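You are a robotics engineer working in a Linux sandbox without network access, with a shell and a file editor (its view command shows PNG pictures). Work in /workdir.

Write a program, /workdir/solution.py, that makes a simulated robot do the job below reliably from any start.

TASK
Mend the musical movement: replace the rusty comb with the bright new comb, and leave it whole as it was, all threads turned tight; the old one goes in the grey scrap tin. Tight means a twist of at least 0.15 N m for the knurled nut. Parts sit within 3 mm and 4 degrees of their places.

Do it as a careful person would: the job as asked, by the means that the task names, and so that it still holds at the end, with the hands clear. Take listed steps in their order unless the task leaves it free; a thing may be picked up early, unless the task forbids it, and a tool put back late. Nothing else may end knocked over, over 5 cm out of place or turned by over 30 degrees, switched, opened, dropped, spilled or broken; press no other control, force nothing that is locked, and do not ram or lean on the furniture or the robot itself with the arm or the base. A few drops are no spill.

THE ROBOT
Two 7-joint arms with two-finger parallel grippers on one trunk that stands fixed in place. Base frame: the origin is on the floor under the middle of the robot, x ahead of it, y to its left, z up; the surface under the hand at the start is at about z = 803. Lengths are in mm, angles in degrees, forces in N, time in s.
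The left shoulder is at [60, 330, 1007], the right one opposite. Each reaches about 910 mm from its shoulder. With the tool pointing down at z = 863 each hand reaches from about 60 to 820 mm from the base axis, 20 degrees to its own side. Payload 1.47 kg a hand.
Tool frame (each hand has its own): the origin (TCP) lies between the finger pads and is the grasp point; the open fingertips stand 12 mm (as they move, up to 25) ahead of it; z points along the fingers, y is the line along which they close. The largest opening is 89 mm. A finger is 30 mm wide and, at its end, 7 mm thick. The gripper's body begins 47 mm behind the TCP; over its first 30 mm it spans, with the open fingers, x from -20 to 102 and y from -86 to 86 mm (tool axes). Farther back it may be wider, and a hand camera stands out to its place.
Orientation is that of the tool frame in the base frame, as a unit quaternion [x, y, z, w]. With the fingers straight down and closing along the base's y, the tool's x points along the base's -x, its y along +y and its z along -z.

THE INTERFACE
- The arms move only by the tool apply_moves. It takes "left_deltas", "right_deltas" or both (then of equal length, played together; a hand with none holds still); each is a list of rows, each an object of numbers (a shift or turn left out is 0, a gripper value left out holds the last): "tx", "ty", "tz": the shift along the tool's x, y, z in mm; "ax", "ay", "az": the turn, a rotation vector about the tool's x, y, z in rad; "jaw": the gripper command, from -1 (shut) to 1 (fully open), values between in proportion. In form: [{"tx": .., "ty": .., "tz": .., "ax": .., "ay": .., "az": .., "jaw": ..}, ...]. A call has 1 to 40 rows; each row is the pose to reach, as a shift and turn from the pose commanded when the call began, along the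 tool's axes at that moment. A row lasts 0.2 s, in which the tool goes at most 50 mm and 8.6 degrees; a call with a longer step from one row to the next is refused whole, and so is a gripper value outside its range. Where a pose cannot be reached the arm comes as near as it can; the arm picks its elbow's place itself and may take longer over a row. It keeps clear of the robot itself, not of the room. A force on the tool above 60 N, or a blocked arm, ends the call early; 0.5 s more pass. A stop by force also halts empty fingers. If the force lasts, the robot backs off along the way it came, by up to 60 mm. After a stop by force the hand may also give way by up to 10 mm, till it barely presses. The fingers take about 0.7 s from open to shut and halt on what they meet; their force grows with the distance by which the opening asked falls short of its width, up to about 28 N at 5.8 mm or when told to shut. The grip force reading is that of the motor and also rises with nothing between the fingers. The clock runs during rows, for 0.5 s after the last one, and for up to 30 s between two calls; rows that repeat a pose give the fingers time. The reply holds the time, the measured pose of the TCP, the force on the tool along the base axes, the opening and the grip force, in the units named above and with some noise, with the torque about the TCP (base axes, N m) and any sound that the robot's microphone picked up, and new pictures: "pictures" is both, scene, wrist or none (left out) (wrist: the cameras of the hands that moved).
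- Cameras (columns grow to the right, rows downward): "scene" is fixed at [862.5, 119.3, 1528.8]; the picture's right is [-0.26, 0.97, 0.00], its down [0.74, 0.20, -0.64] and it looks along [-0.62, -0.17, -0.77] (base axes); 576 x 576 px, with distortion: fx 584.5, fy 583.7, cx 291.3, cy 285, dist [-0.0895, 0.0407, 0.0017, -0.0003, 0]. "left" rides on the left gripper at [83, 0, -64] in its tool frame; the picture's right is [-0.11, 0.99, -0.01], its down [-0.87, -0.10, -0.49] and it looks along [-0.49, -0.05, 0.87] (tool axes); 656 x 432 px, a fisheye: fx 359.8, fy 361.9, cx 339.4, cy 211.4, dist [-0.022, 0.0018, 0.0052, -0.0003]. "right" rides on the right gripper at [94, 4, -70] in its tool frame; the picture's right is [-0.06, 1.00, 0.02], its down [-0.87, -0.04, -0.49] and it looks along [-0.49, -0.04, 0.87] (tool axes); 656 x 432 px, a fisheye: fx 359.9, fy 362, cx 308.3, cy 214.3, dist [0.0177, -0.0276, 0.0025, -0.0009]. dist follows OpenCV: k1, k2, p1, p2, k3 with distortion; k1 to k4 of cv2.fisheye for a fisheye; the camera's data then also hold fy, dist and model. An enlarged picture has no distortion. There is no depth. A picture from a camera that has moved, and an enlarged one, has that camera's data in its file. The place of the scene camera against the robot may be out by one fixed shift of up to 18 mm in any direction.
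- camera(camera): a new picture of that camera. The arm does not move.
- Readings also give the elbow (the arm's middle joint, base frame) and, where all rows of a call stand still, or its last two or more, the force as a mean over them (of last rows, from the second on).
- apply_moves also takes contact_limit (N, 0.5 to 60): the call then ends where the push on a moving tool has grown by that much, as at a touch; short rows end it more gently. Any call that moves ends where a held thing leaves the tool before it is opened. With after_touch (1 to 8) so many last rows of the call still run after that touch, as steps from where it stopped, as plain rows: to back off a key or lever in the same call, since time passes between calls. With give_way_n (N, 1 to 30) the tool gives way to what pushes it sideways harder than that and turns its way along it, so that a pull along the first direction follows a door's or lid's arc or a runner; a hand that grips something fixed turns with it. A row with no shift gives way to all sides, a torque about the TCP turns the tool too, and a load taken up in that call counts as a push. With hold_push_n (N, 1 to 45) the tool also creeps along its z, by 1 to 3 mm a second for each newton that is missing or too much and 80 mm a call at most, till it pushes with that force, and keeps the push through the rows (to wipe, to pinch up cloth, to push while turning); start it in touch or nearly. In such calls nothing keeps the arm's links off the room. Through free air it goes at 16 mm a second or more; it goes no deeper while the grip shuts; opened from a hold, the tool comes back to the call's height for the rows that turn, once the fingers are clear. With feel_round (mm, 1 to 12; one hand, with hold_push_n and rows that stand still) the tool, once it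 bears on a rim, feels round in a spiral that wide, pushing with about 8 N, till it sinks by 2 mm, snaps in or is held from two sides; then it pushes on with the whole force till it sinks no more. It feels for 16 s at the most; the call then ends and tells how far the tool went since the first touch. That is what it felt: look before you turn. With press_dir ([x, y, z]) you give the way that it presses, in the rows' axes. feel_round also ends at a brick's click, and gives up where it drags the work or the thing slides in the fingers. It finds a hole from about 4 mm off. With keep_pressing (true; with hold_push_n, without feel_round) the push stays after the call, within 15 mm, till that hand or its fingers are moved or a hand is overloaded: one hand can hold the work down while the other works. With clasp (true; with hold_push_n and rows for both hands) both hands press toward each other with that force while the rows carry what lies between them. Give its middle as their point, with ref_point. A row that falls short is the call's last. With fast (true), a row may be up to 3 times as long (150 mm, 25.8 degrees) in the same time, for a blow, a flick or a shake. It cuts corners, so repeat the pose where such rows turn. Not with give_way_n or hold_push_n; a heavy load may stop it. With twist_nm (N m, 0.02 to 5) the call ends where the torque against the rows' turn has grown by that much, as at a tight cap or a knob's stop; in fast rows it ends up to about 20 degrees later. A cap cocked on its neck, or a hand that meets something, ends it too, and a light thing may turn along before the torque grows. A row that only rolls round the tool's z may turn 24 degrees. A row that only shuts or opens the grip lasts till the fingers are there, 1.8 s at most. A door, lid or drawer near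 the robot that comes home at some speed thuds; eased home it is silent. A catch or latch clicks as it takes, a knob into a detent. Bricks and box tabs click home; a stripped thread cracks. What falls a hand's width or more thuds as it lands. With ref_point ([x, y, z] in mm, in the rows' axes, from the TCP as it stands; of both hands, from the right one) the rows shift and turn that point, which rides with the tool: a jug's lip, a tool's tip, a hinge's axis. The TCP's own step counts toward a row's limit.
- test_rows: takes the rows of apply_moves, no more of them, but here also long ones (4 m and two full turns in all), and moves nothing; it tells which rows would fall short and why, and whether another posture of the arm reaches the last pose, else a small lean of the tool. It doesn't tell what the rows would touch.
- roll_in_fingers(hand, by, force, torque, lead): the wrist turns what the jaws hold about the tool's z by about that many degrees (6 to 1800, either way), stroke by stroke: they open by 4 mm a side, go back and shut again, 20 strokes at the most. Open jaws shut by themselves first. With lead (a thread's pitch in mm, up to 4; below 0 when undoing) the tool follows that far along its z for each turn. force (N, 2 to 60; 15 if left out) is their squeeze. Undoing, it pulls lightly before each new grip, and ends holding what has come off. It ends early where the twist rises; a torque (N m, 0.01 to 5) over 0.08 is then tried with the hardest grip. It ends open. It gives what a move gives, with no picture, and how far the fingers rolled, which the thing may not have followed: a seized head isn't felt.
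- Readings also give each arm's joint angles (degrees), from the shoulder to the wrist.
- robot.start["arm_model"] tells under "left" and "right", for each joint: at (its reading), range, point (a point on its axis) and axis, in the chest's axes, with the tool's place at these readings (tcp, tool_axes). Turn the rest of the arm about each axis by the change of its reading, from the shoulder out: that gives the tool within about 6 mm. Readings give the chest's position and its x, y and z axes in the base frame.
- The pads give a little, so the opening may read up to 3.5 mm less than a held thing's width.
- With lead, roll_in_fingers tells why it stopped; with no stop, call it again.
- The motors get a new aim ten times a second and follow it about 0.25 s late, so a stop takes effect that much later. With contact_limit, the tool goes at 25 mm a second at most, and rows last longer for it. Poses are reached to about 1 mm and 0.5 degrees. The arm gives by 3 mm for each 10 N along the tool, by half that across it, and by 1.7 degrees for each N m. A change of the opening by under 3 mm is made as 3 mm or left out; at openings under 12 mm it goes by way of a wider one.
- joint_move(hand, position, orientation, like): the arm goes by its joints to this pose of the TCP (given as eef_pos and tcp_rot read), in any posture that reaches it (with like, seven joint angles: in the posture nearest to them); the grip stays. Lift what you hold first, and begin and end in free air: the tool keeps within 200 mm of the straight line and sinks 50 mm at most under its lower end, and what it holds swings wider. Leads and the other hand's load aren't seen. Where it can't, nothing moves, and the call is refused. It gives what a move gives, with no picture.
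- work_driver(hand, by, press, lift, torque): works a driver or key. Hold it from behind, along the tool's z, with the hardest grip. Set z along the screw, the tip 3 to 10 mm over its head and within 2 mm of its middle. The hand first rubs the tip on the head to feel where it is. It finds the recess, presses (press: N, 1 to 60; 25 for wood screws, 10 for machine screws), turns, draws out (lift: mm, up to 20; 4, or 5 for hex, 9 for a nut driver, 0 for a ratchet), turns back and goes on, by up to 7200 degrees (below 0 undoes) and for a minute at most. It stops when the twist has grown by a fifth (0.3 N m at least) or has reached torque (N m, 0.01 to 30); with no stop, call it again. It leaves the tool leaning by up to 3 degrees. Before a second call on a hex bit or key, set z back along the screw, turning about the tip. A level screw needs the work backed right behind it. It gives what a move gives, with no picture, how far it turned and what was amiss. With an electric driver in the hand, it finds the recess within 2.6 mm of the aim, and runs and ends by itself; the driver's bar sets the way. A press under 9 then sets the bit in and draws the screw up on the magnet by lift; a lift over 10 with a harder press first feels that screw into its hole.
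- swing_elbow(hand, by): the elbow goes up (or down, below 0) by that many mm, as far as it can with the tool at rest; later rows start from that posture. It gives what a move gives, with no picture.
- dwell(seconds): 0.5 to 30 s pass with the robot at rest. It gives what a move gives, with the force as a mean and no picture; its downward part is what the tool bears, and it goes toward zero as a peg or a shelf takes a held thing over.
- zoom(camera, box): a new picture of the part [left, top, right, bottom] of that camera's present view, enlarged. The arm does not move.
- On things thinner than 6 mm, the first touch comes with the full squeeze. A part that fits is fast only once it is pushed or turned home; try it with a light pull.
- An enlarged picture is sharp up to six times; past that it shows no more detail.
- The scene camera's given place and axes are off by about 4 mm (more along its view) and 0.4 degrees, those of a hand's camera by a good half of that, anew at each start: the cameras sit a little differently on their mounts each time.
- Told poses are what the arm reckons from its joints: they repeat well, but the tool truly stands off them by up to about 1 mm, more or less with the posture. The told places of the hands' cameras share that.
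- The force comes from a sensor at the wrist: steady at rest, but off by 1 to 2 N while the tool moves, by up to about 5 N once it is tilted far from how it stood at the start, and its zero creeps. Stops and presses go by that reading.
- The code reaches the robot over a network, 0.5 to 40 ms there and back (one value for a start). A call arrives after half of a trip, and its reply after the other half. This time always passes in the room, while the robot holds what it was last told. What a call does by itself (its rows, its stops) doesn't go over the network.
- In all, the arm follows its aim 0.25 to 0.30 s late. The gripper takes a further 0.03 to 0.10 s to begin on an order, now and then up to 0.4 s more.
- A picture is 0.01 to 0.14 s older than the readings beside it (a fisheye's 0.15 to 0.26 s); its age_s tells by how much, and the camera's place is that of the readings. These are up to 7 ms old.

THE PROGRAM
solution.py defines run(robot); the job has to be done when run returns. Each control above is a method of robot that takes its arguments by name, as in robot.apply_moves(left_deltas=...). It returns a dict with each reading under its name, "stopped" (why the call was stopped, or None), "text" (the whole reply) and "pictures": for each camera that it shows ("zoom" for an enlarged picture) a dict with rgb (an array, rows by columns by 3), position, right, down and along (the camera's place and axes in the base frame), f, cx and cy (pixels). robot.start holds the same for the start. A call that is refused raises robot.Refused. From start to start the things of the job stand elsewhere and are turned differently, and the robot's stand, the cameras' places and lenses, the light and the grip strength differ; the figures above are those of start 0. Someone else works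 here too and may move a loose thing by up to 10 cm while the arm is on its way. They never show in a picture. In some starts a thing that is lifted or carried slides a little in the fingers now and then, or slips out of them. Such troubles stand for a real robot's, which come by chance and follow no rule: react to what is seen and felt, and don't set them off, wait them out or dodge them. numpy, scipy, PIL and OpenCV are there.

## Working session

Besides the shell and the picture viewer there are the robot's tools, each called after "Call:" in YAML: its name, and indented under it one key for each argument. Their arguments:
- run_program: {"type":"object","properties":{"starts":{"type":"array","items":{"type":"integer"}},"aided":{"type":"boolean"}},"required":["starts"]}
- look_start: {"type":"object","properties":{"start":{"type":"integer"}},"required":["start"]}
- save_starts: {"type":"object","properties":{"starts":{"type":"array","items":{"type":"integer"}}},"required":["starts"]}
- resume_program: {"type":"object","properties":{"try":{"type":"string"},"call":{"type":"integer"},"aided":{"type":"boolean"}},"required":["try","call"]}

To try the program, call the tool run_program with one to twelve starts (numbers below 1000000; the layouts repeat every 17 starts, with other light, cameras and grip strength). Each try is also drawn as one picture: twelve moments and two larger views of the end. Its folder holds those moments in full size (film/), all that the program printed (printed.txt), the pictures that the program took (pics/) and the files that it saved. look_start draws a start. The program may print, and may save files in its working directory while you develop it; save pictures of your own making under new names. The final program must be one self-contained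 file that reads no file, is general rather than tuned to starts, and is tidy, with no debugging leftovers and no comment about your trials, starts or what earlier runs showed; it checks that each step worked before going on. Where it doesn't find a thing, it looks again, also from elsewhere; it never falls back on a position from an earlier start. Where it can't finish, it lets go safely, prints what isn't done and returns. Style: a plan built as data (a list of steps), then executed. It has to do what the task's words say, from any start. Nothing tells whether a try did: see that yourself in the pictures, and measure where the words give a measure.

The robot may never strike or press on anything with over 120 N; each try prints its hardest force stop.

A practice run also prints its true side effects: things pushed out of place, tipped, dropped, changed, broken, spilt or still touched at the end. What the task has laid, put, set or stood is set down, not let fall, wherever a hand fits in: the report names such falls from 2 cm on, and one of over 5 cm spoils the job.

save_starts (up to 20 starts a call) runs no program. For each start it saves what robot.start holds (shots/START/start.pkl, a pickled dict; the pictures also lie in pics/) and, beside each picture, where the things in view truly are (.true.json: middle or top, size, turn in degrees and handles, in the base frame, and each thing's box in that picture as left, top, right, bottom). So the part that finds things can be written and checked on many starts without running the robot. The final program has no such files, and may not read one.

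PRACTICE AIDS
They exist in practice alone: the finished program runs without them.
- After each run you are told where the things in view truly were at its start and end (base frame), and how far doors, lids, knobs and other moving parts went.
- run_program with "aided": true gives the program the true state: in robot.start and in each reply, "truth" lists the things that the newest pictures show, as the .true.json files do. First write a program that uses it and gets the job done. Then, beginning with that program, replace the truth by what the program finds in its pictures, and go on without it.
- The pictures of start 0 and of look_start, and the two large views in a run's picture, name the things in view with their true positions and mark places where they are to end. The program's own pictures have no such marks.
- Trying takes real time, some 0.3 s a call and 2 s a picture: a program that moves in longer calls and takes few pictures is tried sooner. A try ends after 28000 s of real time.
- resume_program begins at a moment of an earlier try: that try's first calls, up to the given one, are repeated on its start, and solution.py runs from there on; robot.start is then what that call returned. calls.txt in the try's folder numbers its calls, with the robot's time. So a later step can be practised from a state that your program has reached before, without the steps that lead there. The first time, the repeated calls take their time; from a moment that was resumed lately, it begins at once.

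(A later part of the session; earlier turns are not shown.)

View /workdir/dev/m1.png

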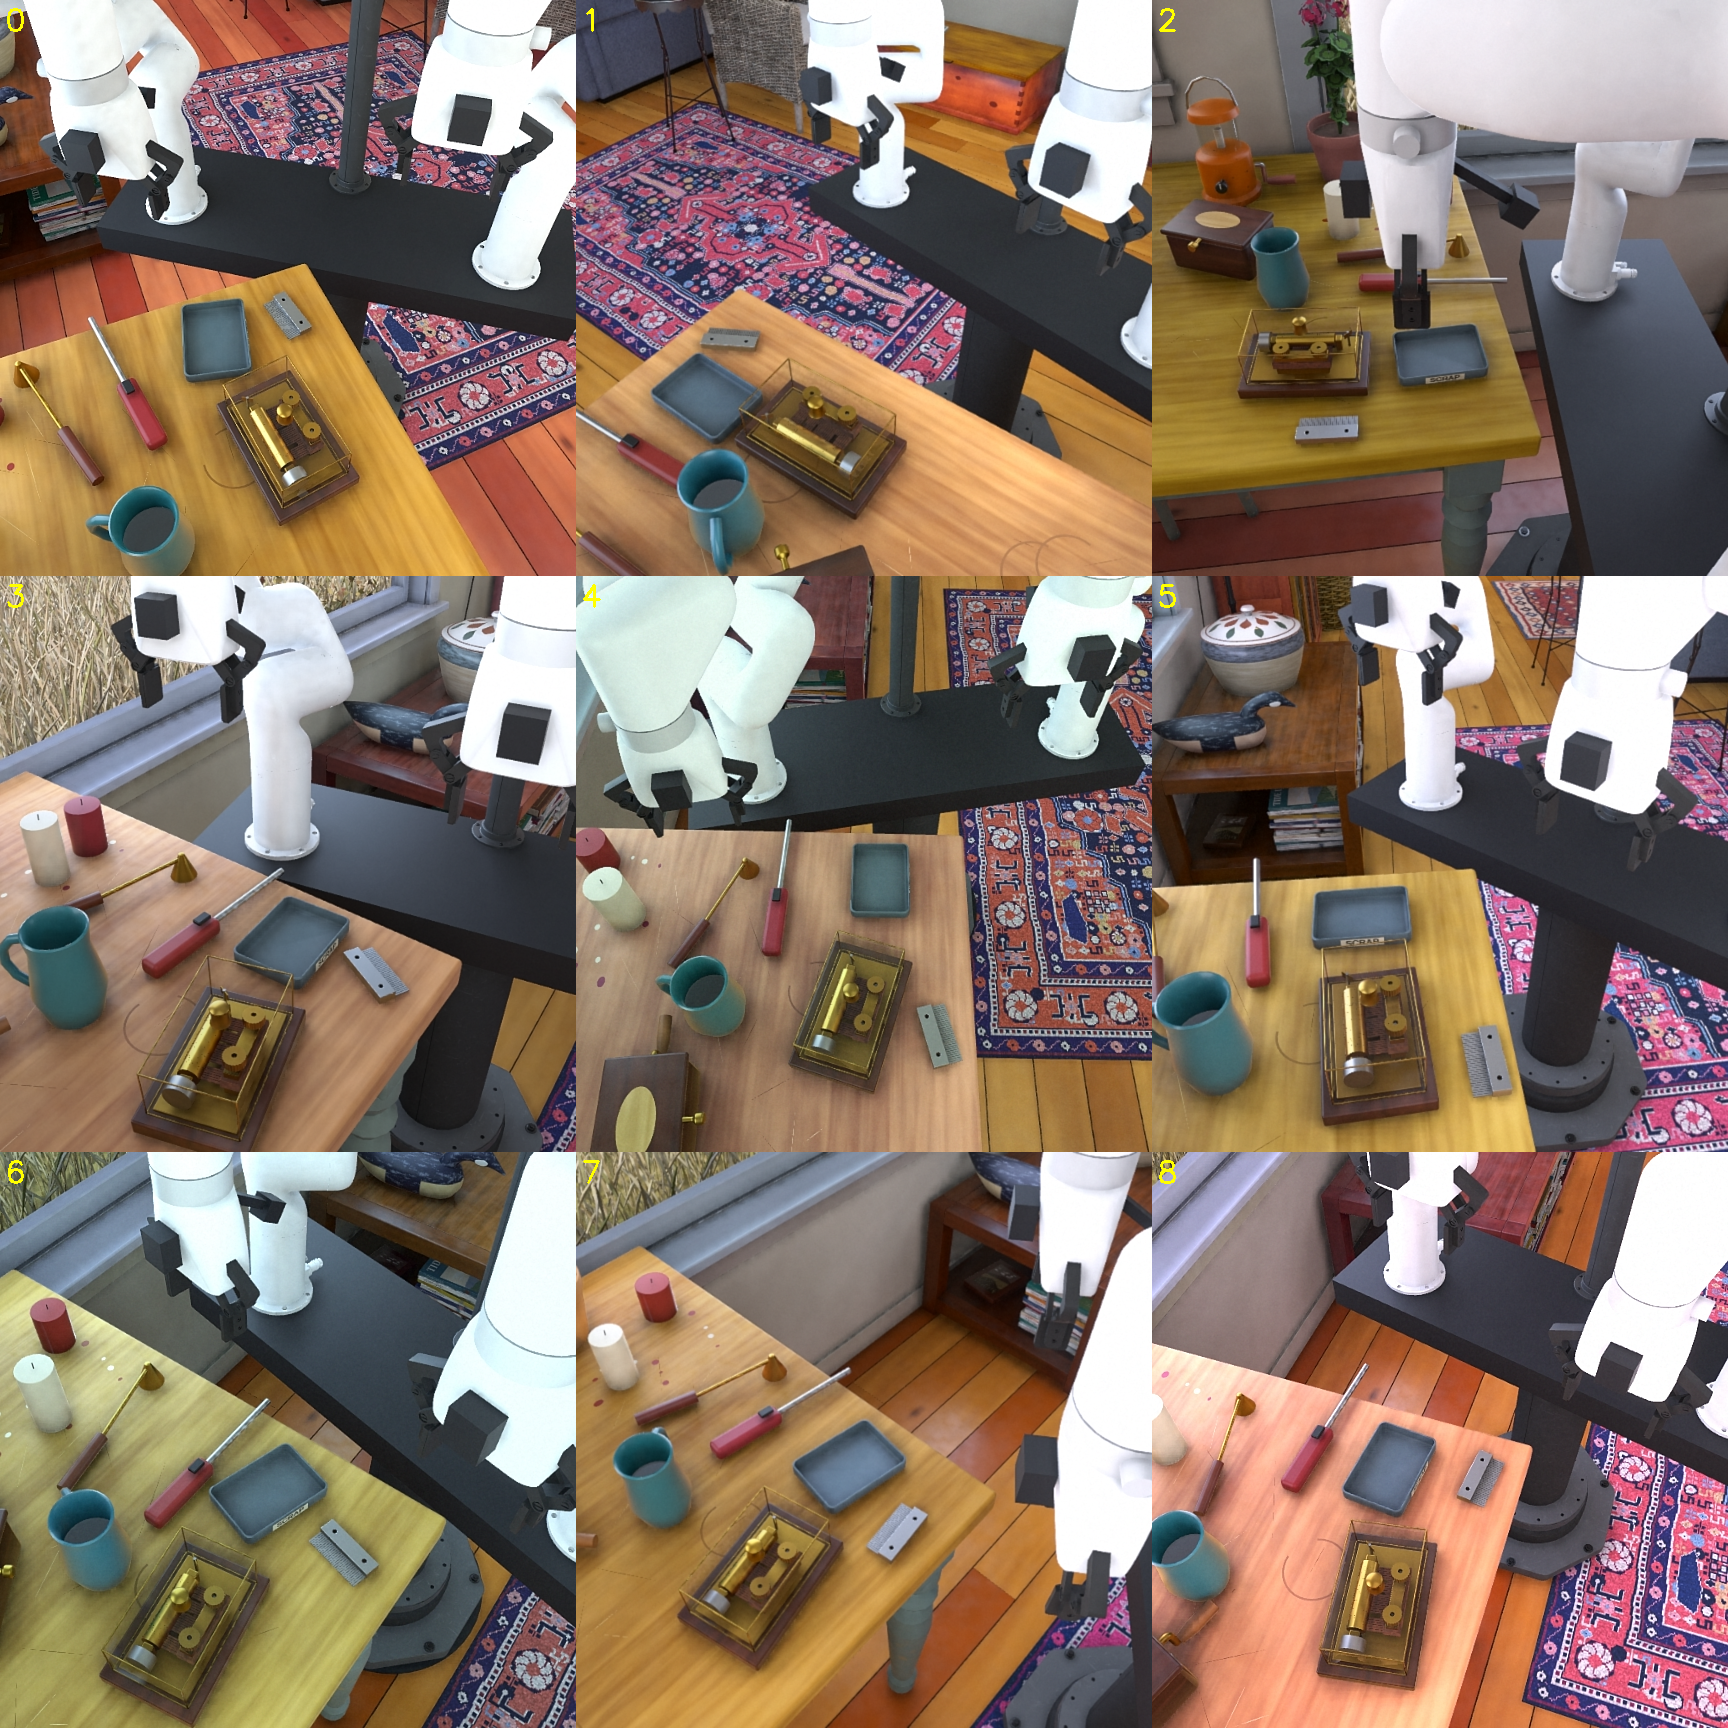

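View /workdir/dev/m2.png

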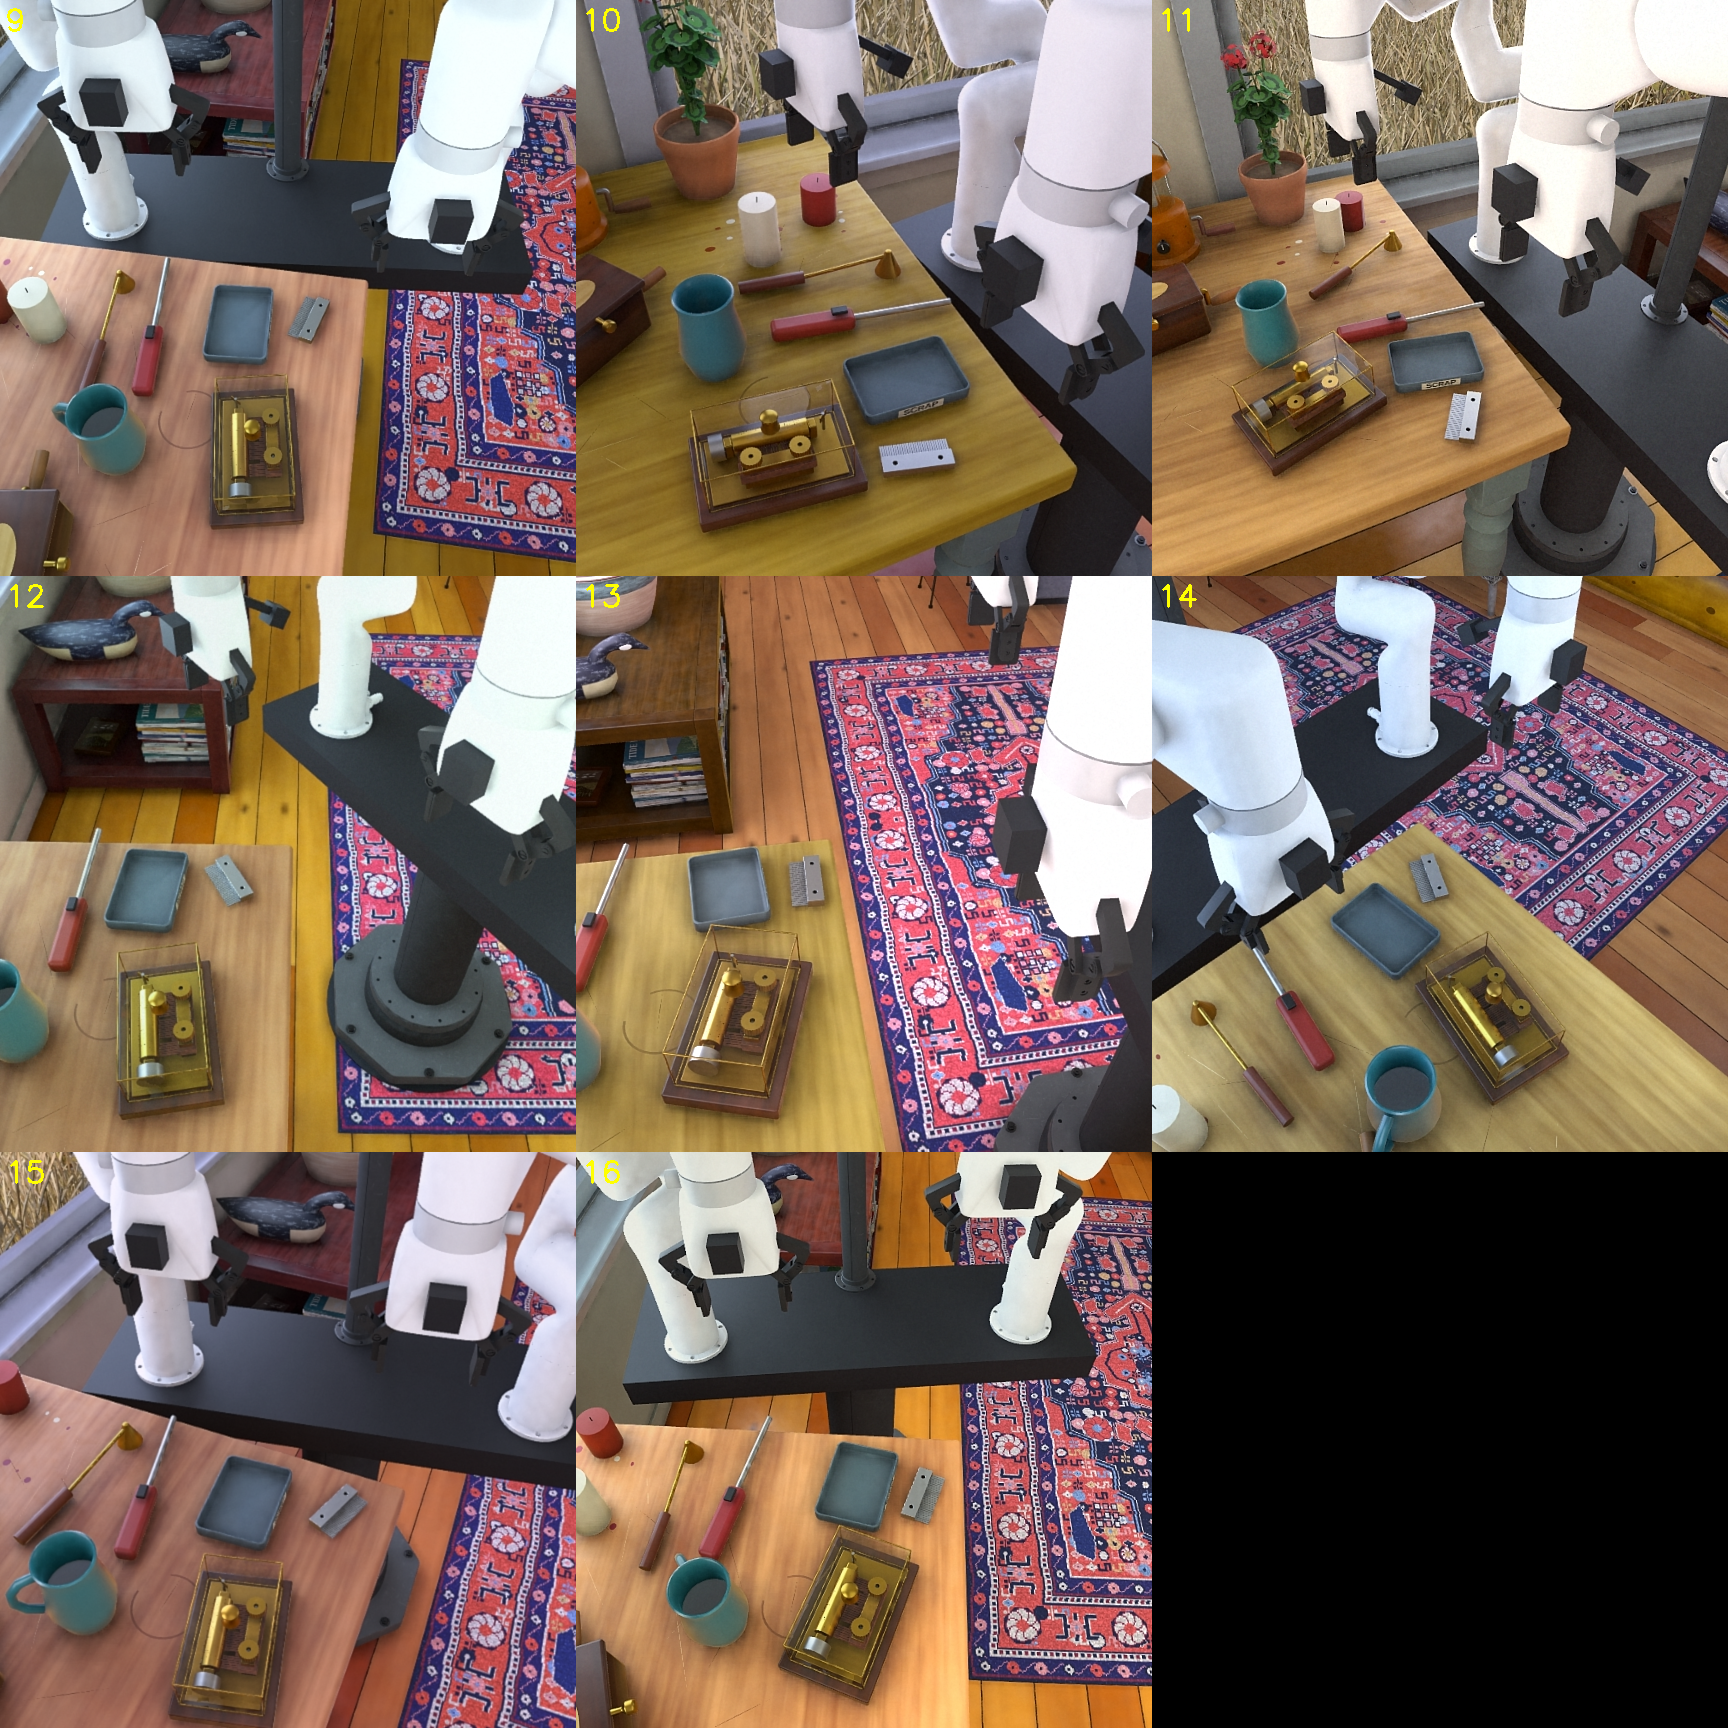

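```bash
cd /workdir; cat > dev/truth.py <<'E'
import json,glob,sys,pickle
def truth(i):
    out={}
    for c in ('scene','left','right'):
        for t in json.load(open(f'/workdir/shots/{i}/pics/000_{c}.true.json'))['things']:
            key=(t['name'],tuple(t.get('centre',t.get('top'))))
            out[key]=t
    return list(out.values())
if __name__=='__main__':
    for i in map(int,sys.argv[1:]):
        s=pickle.load(open(f'/workdir/shots/{i}/start.pkl','rb'))
        print('--',i,s['left_eef_pos'],s['right_eef_pos'],s['pictures']['scene']['position'],s['chest position'])
        for t in truth(i):
            print('   ',t['name'],t.get('centre',t.get('top')),t.get('size'),t.get('yaw'),t.get('tilt'),t.get('foot_top_z'),t.get('handles',''))
E
python3 dev/truth.py $(seq 0 16)
```

```text
-- 0 [354.6, 165.3, 1144.3] [415.7, -203.9, 1083.8] [ 862.5  119.3 1528.8] [-0.0, -0.1, 1007.1]
    bright new comb [331.0, -24.0, 808.0] [83.0, 41.0, 11.0] -134.0 0 [803.0, 814.0] 
    brass clamp bar [527.0, 48.0, 857.0] [76.0, 15.0, 8.0] -136.0 0 [853.0, 861.0] 
    clear dust cover [543.0, 31.0, 865.0] [160.0, 94.0, 82.0] -136.0 0 [825.0, 906.0] 
    knurled nut [546.0, 66.0, 867.0] [23.0, 23.0, 13.0] -136.0 0 [860.0, 874.0] 
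    knurled nut [508.0, 29.0, 867.0] [23.0, 23.0, 13.0] -136.0 0 [860.0, 874.0] 
    rusty comb [534.0, 41.0, 847.0] [83.0, 41.0, 11.0] -136.0 0 [842.0, 853.0] 
    scrap tin [407.0, -115.0, 807.0] [129.0, 92.0] -156.0 None None 
    lighter trigger [528.0, -201.0, 833.0] None None None None [[528.0, -201.0, 836.0]]
    grey scrap tin [407.0, -115.0, 814.0] [134.0, 98.0, 22.0] -156.0 0 [803.0, 825.0] 
    long gas lighter [507.0, -224.0, 815.0] [253.0, 30.0, 24.0] -132.0 0 [803.0, 827.0] [[563.0, -162.0, 815.0]]
    candle snuffer [593.0, -287.0, 821.0] [235.0, 39.0, 38.0] -123.0 0 [802.0, 841.0] [[632.0, -227.0, 813.0]]
    pillar candle [617.0, -389.0, 840.0] [52.0, 52.0, 75.0] -149.0 0 [803.0, 878.0] 
    musical movement [543.0, 31.0, 837.0] [186.0, 118.0, 68.0] -136.0 0 [803.0, 871.0] 
    plant jug [719.0, -94.0, 863.0] [124.0, 82.0, 121.0] -83.0 0 [803.0, 923.0] 
    pillar candle [763.0, -328.0, 850.0] [53.0, 53.0, 94.0] -136.0 0 [803.0, 897.0] 
-- 1 [386.7, 254.7, 1100.7] [380.3, -92.0, 1073.1] [ 881.1  441.7 1458.8] [0.3, -0.2, 1007.1]
    bright new comb [590.0, -138.0, 806.0] [86.0, 42.0, 12.0] 130.0 0 [801.0, 812.0] 
    brass clamp bar [597.0, 102.0, 856.0] [78.0, 16.0, 8.0] -78.0 0 [852.0, 860.0] 
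    clear dust cover [621.0, 107.0, 865.0] [165.0, 97.0, 84.0] -78.0 0 [823.0, 907.0] 
    knurled nut [591.0, 129.0, 867.0] [23.0, 23.0, 14.0] -78.0 0 [860.0, 874.0] 
    knurled nut [603.0, 75.0, 868.0] [23.0, 23.0, 14.0] -1.0 0 [861.0, 875.0] 
    rusty comb [607.0, 104.0, 846.0] [86.0, 42.0, 12.0] -78.0 0 [841.0, 852.0] 
    scrap tin [683.0, -64.0, 804.0] [129.0, 91.0] -80.0 None None 
    musical movement [621.0, 107.0, 836.0] [191.0, 121.0, 70.0] -78.0 0 [801.0, 871.0] 
    grey scrap tin [683.0, -64.0, 811.0] [135.0, 97.0, 20.0] -80.0 0 [801.0, 821.0] 
-- 2 [376.4, 110.7, 1107.6] [353.9, -167.8, 1092.6] [ 351.4  528.2 1448.6] [0.0, -0.0, 1007.0]
    bright new comb [497.0, 59.0, 811.0] [82.0, 40.0, 11.0] -177.0 0 [806.0, 817.0] 
    brass clamp bar [539.0, -28.0, 859.0] [74.0, 15.0, 7.0] -179.0 0 [855.0, 862.0] 
    clear dust cover [539.0, -52.0, 867.0] [157.0, 92.0, 80.0] -179.0 0 [827.0, 907.0] 
    knurled nut [564.0, -28.0, 871.0] [22.0, 22.0, 13.0] -59.0 0 [864.0, 877.0] 
    knurled nut [513.0, -29.0, 869.0] [22.0, 22.0, 13.0] -179.0 0 [862.0, 875.0] 
    rusty comb [539.0, -38.0, 849.0] [82.0, 40.0, 11.0] -179.0 0 [844.0, 855.0] 
    scrap tin [345.0, -69.0, 810.0] [126.0, 91.0] -172.0 None None 
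    lighter trigger [384.0, -237.0, 836.0] None None None None [[384.0, -237.0, 839.0]]
    long gas lighter [352.0, -237.0, 818.0] [253.0, 30.0, 24.0] -180.0 0 [806.0, 830.0] [[436.0, -237.0, 818.0]]
    grey scrap tin [345.0, -69.0, 816.0] [131.0, 97.0, 20.0] -172.0 0 [806.0, 826.0] 
    candle snuffer [404.0, -325.0, 825.0] [243.0, 40.0, 39.0] -173.0 0 [805.0, 845.0] [[476.0, -316.0, 817.0]]
    plant jug [603.0, -230.0, 866.0] [124.0, 82.0, 121.0] -77.0 0 [806.0, 926.0] 
    musical movement [539.0, -52.0, 839.0] [182.0, 115.0, 67.0] -179.0 0 [806.0, 873.0] 
    pillar candle [522.0, -407.0, 855.0] [58.0, 58.0, 99.0] 180.0 0 [806.0, 905.0] 
    music box crank [615.0, -291.0, 830.0] None None None None [[606.0, -288.0, 827.0]]
    pillar candle [334.0, -512.0, 842.0] [52.0, 52.0, 71.0] -119.0 0 [806.0, 877.0] 
-- 3 [388.5, 47.4, 1070.2] [358.4, -292.4, 1110.9] [ 942.3   98.8 1385. ] [-0.0, 0.0, 1007.1]
    bright new comb [357.0, -69.0, 805.0] [84.0, 41.0, 11.0] 51.0 0 [799.0, 811.0] 
    brass clamp bar [554.0, -139.0, 854.0] [77.0, 15.0, 8.0] -173.0 0 [850.0, 858.0] 
    clear dust cover [557.0, -163.0, 862.0] [162.0, 95.0, 82.0] -173.0 0 [821.0, 903.0] 
    knurled nut [581.0, -136.0, 865.0] [23.0, 23.0, 13.0] 121.0 0 [858.0, 871.0] 
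    knurled nut [528.0, -142.0, 864.0] [23.0, 23.0, 13.0] -173.0 0 [858.0, 871.0] 
    rusty comb [555.0, -149.0, 844.0] [84.0, 41.0, 11.0] -173.0 0 [838.0, 850.0] 
    scrap tin [351.0, -179.0, 803.0] [124.0, 91.0] 173.0 None None 
    lighter trigger [381.0, -290.0, 829.0] None None None None [[381.0, -290.0, 832.0]]
    long gas lighter [351.0, -282.0, 811.0] [253.0, 30.0, 24.0] 166.0 0 [799.0, 823.0] [[432.0, -303.0, 811.0]]
    grey scrap tin [351.0, -179.0, 810.0] [129.0, 97.0, 21.0] 173.0 0 [799.0, 820.0] 
    plant jug [553.0, -383.0, 859.0] [124.0, 82.0, 121.0] -75.0 0 [799.0, 920.0] 
    candle snuffer [361.0, -436.0, 818.0] [234.0, 39.0, 38.0] 147.0 0 [798.0, 837.0] [[420.0, -475.0, 810.0]]
    musical movement [557.0, -163.0, 834.0] [188.0, 119.0, 69.0] -173.0 0 [799.0, 868.0] 
    pillar candle [360.0, -555.0, 847.0] [52.0, 52.0, 96.0] -162.0 0 [799.0, 895.0] 
    pillar candle [277.0, -550.0, 837.0] [54.0, 54.0, 76.0] -152.0 0 [799.0, 875.0] 
    music box crank [641.0, -418.0, 823.0] None None None None [[633.0, -414.0, 819.0]]
-- 4 [385.8, 65.1, 1151.7] [388.6, -366.0, 1047.9] [ 838.6 -227.3 1591.9] [-0.1, -0.2, 1006.8]
    bright new comb [636.0, -98.0, 801.0] [87.0, 42.0, 12.0] 4.0 0 [795.0, 806.0] 
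    brass clamp bar [597.0, -190.0, 851.0] [79.0, 16.0, 8.0] 152.0 0 [847.0, 855.0] 
    clear dust cover [586.0, -211.0, 860.0] [166.0, 97.0, 85.0] 152.0 0 [817.0, 902.0] 
    knurled nut [622.0, -202.0, 863.0] [24.0, 24.0, 14.0] 38.0 0 [856.0, 870.0] 
    knurled nut [573.0, -177.0, 861.0] [24.0, 24.0, 14.0] 152.0 0 [855.0, 868.0] 
    rusty comb [592.0, -199.0, 841.0] [87.0, 42.0, 12.0] 152.0 0 [835.0, 847.0] 
    scrap tin [374.0, -134.0, 798.0] [127.0, 88.0] 169.0 None None 
    lighter trigger [383.0, -301.0, 825.0] None None None None [[383.0, -301.0, 828.0]]
    candle snuffer [381.0, -403.0, 812.0] [217.0, 36.0, 35.0] 141.0 0 [794.0, 830.0] [[432.0, -444.0, 804.0]]
    long gas lighter [352.0, -295.0, 807.0] [253.0, 30.0, 24.0] 168.0 0 [795.0, 819.0] [[434.0, -312.0, 807.0]]
    plant jug [540.0, -418.0, 855.0] [124.0, 82.0, 121.0] -115.0 0 [795.0, 915.0] 
    pillar candle [361.0, -545.0, 845.0] [58.0, 58.0, 101.0] 143.0 0 [795.0, 896.0] 
    music box crank [580.0, -478.0, 818.0] None None None None [[571.0, -477.0, 815.0]]
    grey scrap tin [374.0, -134.0, 805.0] [132.0, 94.0, 21.0] 169.0 0 [795.0, 816.0] 
    musical movement [586.0, -211.0, 830.0] [193.0, 122.0, 71.0] 152.0 0 [795.0, 865.0] 
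    pillar candle [250.0, -592.0, 828.0] [57.0, 57.0, 66.0] 141.0 0 [795.0, 861.0] 
-- 5 [437.4, 151.3, 1062.0] [365.1, -142.3, 1119.6] [ 918.3  336.4 1400.6] [-0.0, 0.1, 1007.1]
    bright new comb [559.0, 122.0, 812.0] [85.0, 42.0, 12.0] -136.0 0 [806.0, 818.0] 
    brass clamp bar [596.0, 23.0, 862.0] [78.0, 16.0, 8.0] -135.0 0 [858.0, 866.0] 
    clear dust cover [614.0, 6.0, 870.0] [164.0, 96.0, 83.0] -135.0 0 [829.0, 912.0] 
    knurled nut [615.0, 43.0, 872.0] [23.0, 23.0, 14.0] -135.0 0 [866.0, 879.0] 
    knurled nut [577.0, 4.0, 873.0] [23.0, 23.0, 14.0] 69.0 0 [866.0, 879.0] 
    rusty comb [604.0, 16.0, 852.0] [85.0, 42.0, 12.0] -135.0 0 [846.0, 858.0] 
    scrap tin [469.0, -141.0, 810.0] [126.0, 93.0] 133.0 None None 
    grey scrap tin [469.0, -141.0, 817.0] [132.0, 99.0, 22.0] 133.0 0 [806.0, 828.0] 
    musical movement [614.0, 6.0, 841.0] [190.0, 120.0, 70.0] -135.0 0 [806.0, 876.0] 
    lighter trigger [575.0, -235.0, 837.0] None None None None [[575.0, -235.0, 840.0]]
    long gas lighter [554.0, -259.0, 818.0] [253.0, 30.0, 24.0] -131.0 0 [806.0, 830.0] [[608.0, -196.0, 818.0]]
-- 6 [378.2, 267.3, 1122.7] [380.2, -93.1, 1063.6] [ 698.5  381.1 1580.2] [-0.0, 0.2, 1007.0]
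    bright new comb [373.0, 141.0, 803.0] [86.0, 42.0, 12.0] -92.0 0 [797.0, 809.0] 
    brass clamp bar [571.0, 115.0, 853.0] [78.0, 16.0, 8.0] -158.0 0 [849.0, 857.0] 
    clear dust cover [580.0, 92.0, 861.0] [164.0, 96.0, 84.0] -158.0 0 [820.0, 903.0] 
    knurled nut [596.0, 125.0, 865.0] [23.0, 23.0, 14.0] -167.0 0 [858.0, 872.0] 
    knurled nut [545.0, 105.0, 864.0] [23.0, 23.0, 14.0] 68.0 0 [857.0, 871.0] 
    rusty comb [574.0, 105.0, 843.0] [86.0, 42.0, 12.0] -158.0 0 [837.0, 849.0] 
    scrap tin [385.0, 13.0, 801.0] [128.0, 89.0] 175.0 None None 
    lighter trigger [437.0, -72.0, 827.0] None None None None [[437.0, -72.0, 830.0]]
    long gas lighter [406.0, -79.0, 809.0] [253.0, 30.0, 24.0] -168.0 0 [797.0, 821.0] [[488.0, -62.0, 809.0]]
    grey scrap tin [385.0, 13.0, 808.0] [134.0, 94.0, 22.0] 175.0 0 [797.0, 819.0] 
    candle snuffer [475.0, -221.0, 816.0] [243.0, 40.0, 39.0] -158.0 0 [796.0, 837.0] [[543.0, -193.0, 808.0]]
    plant jug [605.0, -67.0, 857.0] [124.0, 82.0, 121.0] -99.0 0 [797.0, 918.0] 
    pillar candle [530.0, -296.0, 851.0] [54.0, 54.0, 108.0] -155.0 0 [797.0, 905.0] 
    musical movement [580.0, 92.0, 832.0] [191.0, 121.0, 70.0] -158.0 0 [797.0, 867.0] 
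    music box crank [679.0, -208.0, 821.0] None None None None [[672.0, -215.0, 818.0]]
    pillar candle [442.0, -428.0, 832.0] [55.0, 55.0, 69.0] -133.0 0 [797.0, 866.0] 
-- 7 [363.8, 144.9, 1115.2] [375.8, -111.3, 1147.6] [ 491.6  422.2 1573.7] [0.1, -0.1, 1007.0]
    bright new comb [508.0, -32.0, 806.0] [86.0, 42.0, 12.0] -118.0 0 [801.0, 812.0] 
    brass clamp bar [643.0, 77.0, 856.0] [78.0, 16.0, 8.0] -113.0 0 [852.0, 860.0] 
    clear dust cover [665.0, 67.0, 865.0] [165.0, 96.0, 84.0] -113.0 0 [823.0, 907.0] 
    knurled nut [654.0, 102.0, 867.0] [23.0, 23.0, 14.0] -180.0 0 [861.0, 874.0] 
    knurled nut [633.0, 52.0, 867.0] [23.0, 23.0, 14.0] -113.0 0 [860.0, 874.0] 
    rusty comb [652.0, 73.0, 846.0] [86.0, 42.0, 12.0] -113.0 0 [841.0, 852.0] 
    scrap tin [587.0, -126.0, 804.0] [130.0, 93.0] 46.0 None None 
    grey scrap tin [587.0, -126.0, 811.0] [136.0, 99.0, 21.0] 46.0 0 [801.0, 821.0] 
    musical movement [665.0, 67.0, 836.0] [191.0, 121.0, 70.0] -113.0 0 [801.0, 871.0] 
-- 8 [424.6, 184.8, 1059.4] [379.2, -96.3, 1150.6] [ 866.6  253.4 1593.2] [0.1, -0.1, 1006.8]
    bright new comb [448.0, 48.0, 813.0] [85.0, 41.0, 12.0] 7.0 0 [807.0, 819.0] 
    brass clamp bar [675.0, 58.0, 862.0] [77.0, 15.0, 8.0] -156.0 0 [858.0, 866.0] 
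    clear dust cover [685.0, 36.0, 871.0] [163.0, 96.0, 83.0] -156.0 0 [829.0, 912.0] 
    knurled nut [700.0, 69.0, 873.0] [23.0, 23.0, 14.0] -156.0 0 [866.0, 879.0] 
    knurled nut [651.0, 47.0, 873.0] [23.0, 23.0, 14.0] 174.0 0 [867.0, 880.0] 
    rusty comb [679.0, 49.0, 853.0] [85.0, 41.0, 12.0] -156.0 0 [847.0, 858.0] 
    scrap tin [506.0, -73.0, 811.0] [129.0, 88.0] -171.0 None None 
    lighter trigger [521.0, -193.0, 837.0] None None None None [[521.0, -193.0, 840.0]]
    grey scrap tin [506.0, -73.0, 818.0] [135.0, 94.0, 22.0] -171.0 0 [807.0, 829.0] 
    long gas lighter [489.0, -198.0, 819.0] [253.0, 30.0, 24.0] -170.0 0 [807.0, 831.0] [[572.0, -184.0, 819.0]]
    musical movement [685.0, 36.0, 842.0] [189.0, 120.0, 69.0] -156.0 0 [807.0, 877.0] 
-- 9 [427.9, 176.7, 1074.6] [365.1, -141.1, 1146.9] [ 844.    41.7 1541.7] [0.1, 0.1, 1006.9]
    bright new comb [327.0, 55.0, 808.0] [82.0, 40.0, 11.0] 160.0 0 [802.0, 813.0] 
    brass clamp bar [553.0, 13.0, 855.0] [75.0, 15.0, 7.0] -174.0 0 [851.0, 859.0] 
    clear dust cover [556.0, -10.0, 864.0] [158.0, 93.0, 80.0] -174.0 0 [823.0, 904.0] 
    knurled nut [579.0, 16.0, 865.0] [22.0, 22.0, 13.0] -174.0 0 [859.0, 872.0] 
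    knurled nut [527.0, 10.0, 866.0] [22.0, 22.0, 13.0] -14.0 0 [860.0, 873.0] 
    rusty comb [554.0, 3.0, 846.0] [82.0, 40.0, 11.0] -174.0 0 [840.0, 851.0] 
    scrap tin [347.0, -52.0, 806.0] [128.0, 89.0] 179.0 None None 
    lighter trigger [382.0, -181.0, 832.0] None None None None [[382.0, -181.0, 835.0]]
    long gas lighter [351.0, -182.0, 814.0] [253.0, 30.0, 24.0] -178.0 0 [802.0, 826.0] [[434.0, -179.0, 814.0]]
    musical movement [556.0, -10.0, 836.0] [183.0, 116.0, 67.0] -174.0 0 [802.0, 869.0] 
    plant jug [551.0, -213.0, 862.0] [124.0, 82.0, 121.0] -105.0 0 [802.0, 922.0] 
    grey scrap tin [347.0, -52.0, 812.0] [134.0, 95.0, 21.0] 179.0 0 [802.0, 823.0] 
    candle snuffer [369.0, -257.0, 820.0] [226.0, 38.0, 37.0] 177.0 0 [801.0, 839.0] [[437.0, -260.0, 812.0]]
    pillar candle [365.0, -353.0, 849.0] [59.0, 59.0, 94.0] -158.0 0 [802.0, 896.0] 
    music box crank [606.0, -288.0, 826.0] None None None None [[597.0, -288.0, 822.0]]
    pillar candle [336.0, -447.0, 835.0] [59.0, 59.0, 65.0] 158.0 0 [802.0, 867.0] 
-- 10 [380.2, 94.3, 1061.9] [400.2, -232.1, 1083.3] [ 706.6  345.  1457.5] [-0.1, 0.1, 1007.0]
    bright new comb [413.0, -7.0, 805.0] [82.0, 40.0, 11.0] 157.0 0 [800.0, 811.0] 
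    brass clamp bar [563.0, -53.0, 853.0] [75.0, 15.0, 7.0] 165.0 0 [849.0, 857.0] 
    clear dust cover [557.0, -76.0, 861.0] [157.0, 92.0, 80.0] 165.0 0 [821.0, 901.0] 
    knurled nut [588.0, -60.0, 864.0] [22.0, 22.0, 13.0] -91.0 0 [857.0, 870.0] 
    knurled nut [537.0, -47.0, 864.0] [22.0, 22.0, 13.0] -33.0 0 [857.0, 871.0] 
    rusty comb [560.0, -63.0, 843.0] [82.0, 40.0, 11.0] 165.0 0 [838.0, 849.0] 
    scrap tin [362.0, -106.0, 803.0] [131.0, 92.0] 169.0 None None 
    lighter trigger [381.0, -238.0, 830.0] None None None None [[381.0, -238.0, 833.0]]
    long gas lighter [351.0, -228.0, 812.0] [253.0, 30.0, 24.0] 162.0 0 [800.0, 824.0] [[431.0, -254.0, 812.0]]
    plant jug [546.0, -282.0, 860.0] [124.0, 82.0, 121.0] -108.0 0 [800.0, 920.0] 
    candle snuffer [358.0, -334.0, 819.0] [242.0, 40.0, 39.0] 162.0 0 [799.0, 839.0] [[427.0, -357.0, 810.0]]
    pillar candle [407.0, -431.0, 850.0] [55.0, 55.0, 101.0] 144.0 0 [800.0, 901.0] 
    grey scrap tin [362.0, -106.0, 810.0] [137.0, 98.0, 21.0] 169.0 0 [800.0, 820.0] 
    musical movement [557.0, -76.0, 833.0] [183.0, 115.0, 67.0] 165.0 0 [800.0, 867.0] 
    pillar candle [284.0, -477.0, 834.0] [57.0, 57.0, 68.0] 132.0 0 [800.0, 867.0] 
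    music box crank [589.0, -438.0, 824.0] None None None None [[580.0, -442.0, 821.0]]
-- 11 [358.9, 156.0, 1104.6] [413.8, -207.9, 1082.0] [ 664.5  476.9 1422.5] [0.0, -0.1, 1007.0]
    bright new comb [384.0, 65.0, 800.0] [83.0, 41.0, 11.0] -129.0 0 [795.0, 806.0] 
    brass clamp bar [566.0, -21.0, 849.0] [76.0, 15.0, 8.0] -167.0 0 [845.0, 853.0] 
    clear dust cover [571.0, -44.0, 857.0] [160.0, 94.0, 81.0] -167.0 0 [817.0, 898.0] 
    knurled nut [591.0, -15.0, 860.0] [23.0, 23.0, 13.0] 79.0 0 [854.0, 867.0] 
    knurled nut [540.0, -27.0, 860.0] [23.0, 23.0, 13.0] -21.0 0 [854.0, 867.0] 
    rusty comb [568.0, -30.0, 839.0] [83.0, 41.0, 11.0] -167.0 0 [834.0, 845.0] 
    scrap tin [371.0, -43.0, 799.0] [129.0, 88.0] 163.0 None None 
    lighter trigger [390.0, -149.0, 825.0] None None None None [[390.0, -149.0, 828.0]]
    long gas lighter [359.0, -143.0, 807.0] [253.0, 30.0, 24.0] 169.0 0 [795.0, 819.0] [[441.0, -159.0, 807.0]]
    plant jug [575.0, -209.0, 855.0] [124.0, 82.0, 121.0] -106.0 0 [795.0, 915.0] 
    candle snuffer [378.0, -333.0, 813.0] [231.0, 38.0, 37.0] -157.0 0 [794.0, 832.0] [[442.0, -307.0, 805.0]]
    grey scrap tin [371.0, -43.0, 805.0] [135.0, 94.0, 21.0] 163.0 0 [795.0, 816.0] 
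    pillar candle [395.0, -433.0, 842.0] [53.0, 53.0, 94.0] 151.0 0 [795.0, 889.0] 
    musical movement [571.0, -44.0, 829.0] [186.0, 117.0, 68.0] -167.0 0 [795.0, 863.0] 
    music box crank [627.0, -344.0, 820.0] None None None None [[618.0, -345.0, 816.0]]
    pillar candle [330.0, -486.0, 828.0] [58.0, 58.0, 67.0] -156.0 0 [795.0, 862.0] 
-- 12 [392.5, 245.2, 1095.2] [440.8, -141.5, 1053.3] [ 779.6  467.1 1512.4] [-0.0, 0.0, 1007.2]
    bright new comb [492.0, -64.0, 797.0] [84.0, 41.0, 11.0] -96.0 0 [791.0, 802.0] 
    brass clamp bar [662.0, 114.0, 845.0] [76.0, 15.0, 8.0] -116.0 0 [842.0, 849.0] 
    clear dust cover [683.0, 104.0, 854.0] [161.0, 94.0, 82.0] -116.0 0 [813.0, 895.0] 
    knurled nut [674.0, 138.0, 857.0] [23.0, 23.0, 13.0] -100.0 0 [850.0, 863.0] 
    knurled nut [650.0, 90.0, 856.0] [23.0, 23.0, 13.0] 100.0 0 [850.0, 863.0] 
    rusty comb [671.0, 110.0, 836.0] [84.0, 41.0, 11.0] -116.0 0 [830.0, 842.0] 
    scrap tin [597.0, -114.0, 795.0] [132.0, 89.0] -131.0 None None 
    grey scrap tin [597.0, -114.0, 801.0] [138.0, 94.0, 21.0] -131.0 0 [791.0, 812.0] 
    lighter trigger [701.0, -137.0, 821.0] None None None None [[701.0, -137.0, 824.0]]
    long gas lighter [682.0, -162.0, 803.0] [253.0, 30.0, 24.0] -127.0 0 [791.0, 815.0] [[732.0, -95.0, 803.0]]
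    musical movement [683.0, 104.0, 825.0] [187.0, 118.0, 69.0] -116.0 0 [791.0, 860.0] 
-- 13 [402.6, 227.6, 1096.9] [356.2, -163.0, 1145.1] [ 591.7  553.2 1477.4] [0.0, 0.2, 1007.1]
    bright new comb [580.0, -140.0, 807.0] [88.0, 43.0, 12.0] -89.0 0 [802.0, 813.0] 
    brass clamp bar [640.0, 98.0, 858.0] [80.0, 16.0, 8.0] -104.0 0 [854.0, 862.0] 
    clear dust cover [664.0, 92.0, 867.0] [168.0, 99.0, 86.0] -104.0 0 [824.0, 910.0] 
    knurled nut [647.0, 125.0, 869.0] [24.0, 24.0, 14.0] 24.0 0 [862.0, 876.0] 
    knurled nut [633.0, 71.0, 869.0] [24.0, 24.0, 14.0] -104.0 0 [862.0, 876.0] 
    rusty comb [650.0, 96.0, 848.0] [88.0, 43.0, 12.0] -104.0 0 [842.0, 854.0] 
    scrap tin [685.0, -133.0, 805.0] [124.0, 93.0] -83.0 None None 
    musical movement [664.0, 92.0, 837.0] [195.0, 124.0, 72.0] -104.0 0 [801.0, 873.0] 
-- 14 [424.3, 184.7, 1065.0] [423.7, -186.1, 1047.7] [ 744.  -339.8 1537.1] [0.0, 0.1, 1007.1]
    bright new comb [367.0, 65.0, 803.0] [82.0, 40.0, 11.0] 149.0 0 [797.0, 809.0] 
    brass clamp bar [591.0, -31.0, 851.0] [75.0, 15.0, 7.0] 164.0 0 [847.0, 854.0] 
    clear dust cover [584.0, -53.0, 859.0] [158.0, 92.0, 80.0] 164.0 0 [819.0, 899.0] 
    knurled nut [616.0, -38.0, 862.0] [22.0, 22.0, 13.0] -169.0 0 [855.0, 868.0] 
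    knurled nut [566.0, -24.0, 861.0] [22.0, 22.0, 13.0] -66.0 0 [854.0, 868.0] 
    rusty comb [588.0, -40.0, 841.0] [82.0, 40.0, 11.0] 164.0 0 [836.0, 847.0] 
    scrap tin [388.0, -46.0, 801.0] [130.0, 89.0] -180.0 None None 
    lighter trigger [384.0, -215.0, 828.0] None None None None [[384.0, -215.0, 831.0]]
    long gas lighter [353.0, -209.0, 809.0] [253.0, 30.0, 24.0] 168.0 0 [797.0, 821.0] [[435.0, -226.0, 809.0]]
    plant jug [591.0, -226.0, 858.0] [124.0, 82.0, 121.0] -68.0 0 [797.0, 918.0] 
    candle snuffer [388.0, -306.0, 814.0] [213.0, 35.0, 34.0] 177.0 0 [796.0, 832.0] [[452.0, -310.0, 807.0]]
    grey scrap tin [388.0, -46.0, 807.0] [136.0, 94.0, 20.0] -180.0 0 [797.0, 818.0] 
    pillar candle [412.0, -407.0, 847.0] [53.0, 53.0, 99.0] 145.0 0 [797.0, 896.0] 
    music box crank [603.0, -278.0, 822.0] None None None None [[595.0, -273.0, 819.0]]
    musical movement [584.0, -53.0, 831.0] [183.0, 116.0, 67.0] 164.0 0 [797.0, 865.0] 
    music box lid [706.0, -344.0, 877.0] None None None None [[749.0, -280.0, 878.0]]
-- 15 [377.9, 102.9, 1092.1] [348.5, -178.2, 1102.2] [ 903.6   55.8 1512.2] [-0.0, -0.0, 1007.0]
    bright new comb [378.0, 29.0, 810.0] [81.0, 40.0, 11.0] -30.0 0 [804.0, 815.0] 
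    brass clamp bar [598.0, -38.0, 857.0] [74.0, 15.0, 7.0] -176.0 0 [853.0, 861.0] 
    clear dust cover [600.0, -61.0, 865.0] [156.0, 92.0, 80.0] -176.0 0 [825.0, 905.0] 
    knurled nut [624.0, -36.0, 867.0] [22.0, 22.0, 13.0] -176.0 0 [860.0, 873.0] 
    knurled nut [572.0, -40.0, 867.0] [22.0, 22.0, 13.0] -176.0 0 [860.0, 873.0] 
    rusty comb [599.0, -48.0, 848.0] [81.0, 40.0, 11.0] -176.0 0 [842.0, 853.0] 
    scrap tin [392.0, -100.0, 808.0] [128.0, 92.0] 174.0 None None 
    lighter trigger [418.0, -237.0, 834.0] None None None None [[418.0, -237.0, 837.0]]
    long gas lighter [387.0, -239.0, 816.0] [253.0, 30.0, 24.0] -177.0 0 [804.0, 828.0] [[470.0, -234.0, 816.0]]
    grey scrap tin [392.0, -100.0, 815.0] [134.0, 98.0, 21.0] 174.0 0 [804.0, 825.0] 
    candle snuffer [405.0, -337.0, 823.0] [242.0, 40.0, 39.0] 159.0 0 [803.0, 843.0] [[473.0, -363.0, 815.0]]
    plant jug [596.0, -269.0, 864.0] [124.0, 82.0, 121.0] -58.0 0 [804.0, 925.0] 
    musical movement [600.0, -61.0, 837.0] [181.0, 115.0, 67.0] -176.0 0 [804.0, 871.0] 
    pillar candle [485.0, -484.0, 851.0] [56.0, 56.0, 94.0] 110.0 0 [804.0, 898.0] 
    pillar candle [269.0, -523.0, 837.0] [59.0, 59.0, 67.0] 137.0 0 [804.0, 871.0] 
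    music box crank [647.0, -364.0, 829.0] None None None None [[637.0, -364.0, 825.0]]
-- 16 [363.8, 144.7, 1155.9] [359.7, -154.4, 1091.4] [ 940.6  -42.  1559.4] [-0.2, -0.2, 1007.2]
    bright new comb [492.0, 68.0, 815.0] [86.0, 42.0, 12.0] -25.0 0 [809.0, 820.0] 
    brass clamp bar [678.0, -26.0, 864.0] [78.0, 16.0, 8.0] 154.0 0 [860.0, 868.0] 
    clear dust cover [668.0, -48.0, 873.0] [165.0, 96.0, 84.0] 154.0 0 [831.0, 915.0] 
    knurled nut [703.0, -38.0, 876.0] [23.0, 23.0, 14.0] -159.0 0 [869.0, 883.0] 
    knurled nut [654.0, -15.0, 876.0] [23.0, 23.0, 14.0] 49.0 0 [869.0, 883.0] 
    rusty comb [674.0, -36.0, 854.0] [86.0, 42.0, 12.0] 154.0 0 [849.0, 860.0] 
    scrap tin [470.0, -28.0, 813.0] [127.0, 91.0] 161.0 None None 
    lighter trigger [483.0, -214.0, 839.0] None None None None [[483.0, -214.0, 842.0]]
    long gas lighter [453.0, -203.0, 821.0] [253.0, 30.0, 24.0] 161.0 0 [809.0, 833.0] [[532.0, -230.0, 821.0]]
    grey scrap tin [470.0, -28.0, 819.0] [132.0, 96.0, 21.0] 161.0 0 [809.0, 830.0] 
    candle snuffer [476.0, -306.0, 826.0] [218.0, 36.0, 35.0] 166.0 0 [808.0, 844.0] [[540.0, -322.0, 818.0]]
    pillar candle [358.0, -429.0, 841.0] [54.0, 54.0, 65.0] -143.0 0 [809.0, 873.0] 
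    plant jug [644.0, -232.0, 869.0] [124.0, 82.0, 121.0] -146.0 0 [809.0, 929.0] 
    pillar candle [492.0, -427.0, 857.0] [59.0, 59.0, 96.0] -163.0 0 [809.0, 905.0] 
    musical movement [668.0, -48.0, 844.0] [191.0, 121.0, 70.0] 154.0 0 [809.0, 879.0] 
```

```bash
cd /workdir; cat > dev/base0.py <<'E'
import numpy as np, cv2, pickle, os
from scipy.spatial.transform import Rotation as Rot

def down(yaw, tilt=0.0):
    """tool pointing down; yaw 0: tool x along base -x. tilt: turn about the tool's y"""
    R = Rot.from_euler('z', yaw, degrees=True).as_matrix() @ np.diag([-1., 1, -1])
    return R @ Rot.from_euler('y', tilt, degrees=True).as_matrix()

class Arm:
    def __init__(s, robot, hand):
        s.r = robot; s.h = hand; s.last = robot.start
    @property
    def p(s): return np.array(s.last[s.h + '_eef_pos'], float)
    @property
    def R(s): return Rot.from_quat(s.last[s.h + '_tcp_rot']).as_matrix()
    def info(s, tag=''):
        l = s.last; h = s.h
        print(tag, 't', l['time'], 'p', l[h+'_eef_pos'], 'q', l[h+'_tcp_rot'], 'F', l[h+'_contact_force'], 'M', l[h+'_moment'], 'open', l[h+'_opening'], 'g', l[h+'_grip_force'], 'J', l.get(h+'_joint angles'), 'stop', l['stopped'])
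    def rows(s, p, R, step=40, turn=8, jaw=None):
        R0 = s.R
        d = R0.T @ (np.array(p, float) - s.p); w = Rot.from_matrix(R0.T @ R).as_rotvec()
        n = max(1, int(np.ceil(max(np.linalg.norm(d) / step, np.degrees(np.linalg.norm(w)) / turn))))
        out = []
        for k in range(1, n + 1):
            r = dict(zip(('tx','ty','tz','ax','ay','az'), map(float, np.r_[d, w] * k / n)))
            if jaw is not None: r['jaw'] = jaw
            out.append(r)
        return out
    def send(s, rows, **kw):
        s.last = s.r.apply_moves(**{s.h + '_deltas': rows}, **kw); return s.last
    def go(s, p, R=None, step=40, turn=8, jaw=None, **kw):
        R = s.R if R is None else R
        while True:
            rows = s.rows(p, R, step, turn, jaw)
            if len(rows) <= 40: return s.send(rows, **kw)
            s.send(rows[:40], **{k: v for k, v in kw.items() if k != 'pictures'})
            if s.last['stopped']: return s.last
    def jaw(s, mm):
        return s.send([{'jaw': float(np.clip(mm / 44.5 - 1, -1, 1))}])

def things(reply, name):
    return [t for t in reply['truth'] if t['name'] == name]
E
cat dev/base0.py - > solution.py <<'E'

def run(robot):
    print(os.getcwd(), os.listdir('.'), os.path.exists('/workdir/dev'))
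    print(type(robot.start['truth']), str(robot.start['truth'])[:1500])
    tr = robot.start['truth']
    if isinstance(tr, dict): tr = tr['things']
    T = lambda n: [t for t in tr if t['name'] == n][0]
    mv = T('musical movement'); c = np.array(mv['centre']); yaw = mv['yaw'] + 180
    z = robot.zoom(camera='scene', box=[200, 345, 380, 525]); print(z['text'], {k: v for k, v in z['pictures']['zoom'].items() if k != 'rgb'}, z['pictures']['zoom']['rgb'].shape)
    L = Arm(robot, 'left')
    camp = np.array([83, 0, -64.]); along = np.array([-0.49, -0.05, 0.87])
    def look(t, yaw, tilt, dist, box=(228,116,428,316)):
        R = down(yaw, tilt)
        p = np.array(t) - R @ (camp + along * dist)
        L.go(p, R, pictures='wrist'); L.info(str(p))
        z = robot.zoom(camera='left', box=list(box))
        print({k: v for k, v in z['pictures']['zoom'].items() if k != 'rgb'}, z['pictures']['zoom']['rgb'].shape)
    look(c + [0,0,20], yaw, 29, 260, (188,66,488,366))
    print(L.last['text'])
    look(c + [0,0,20], yaw - 90, -25, 260, (188,66,488,366))
    look(c + [0,0,20], yaw, -25, 260,(238,116,438,316))
    nc = np.array(T('bright new comb')['centre'])
    look(nc, yaw-90, -10, 220,(238,116,438,316))
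E
```

```text
(no output)
```

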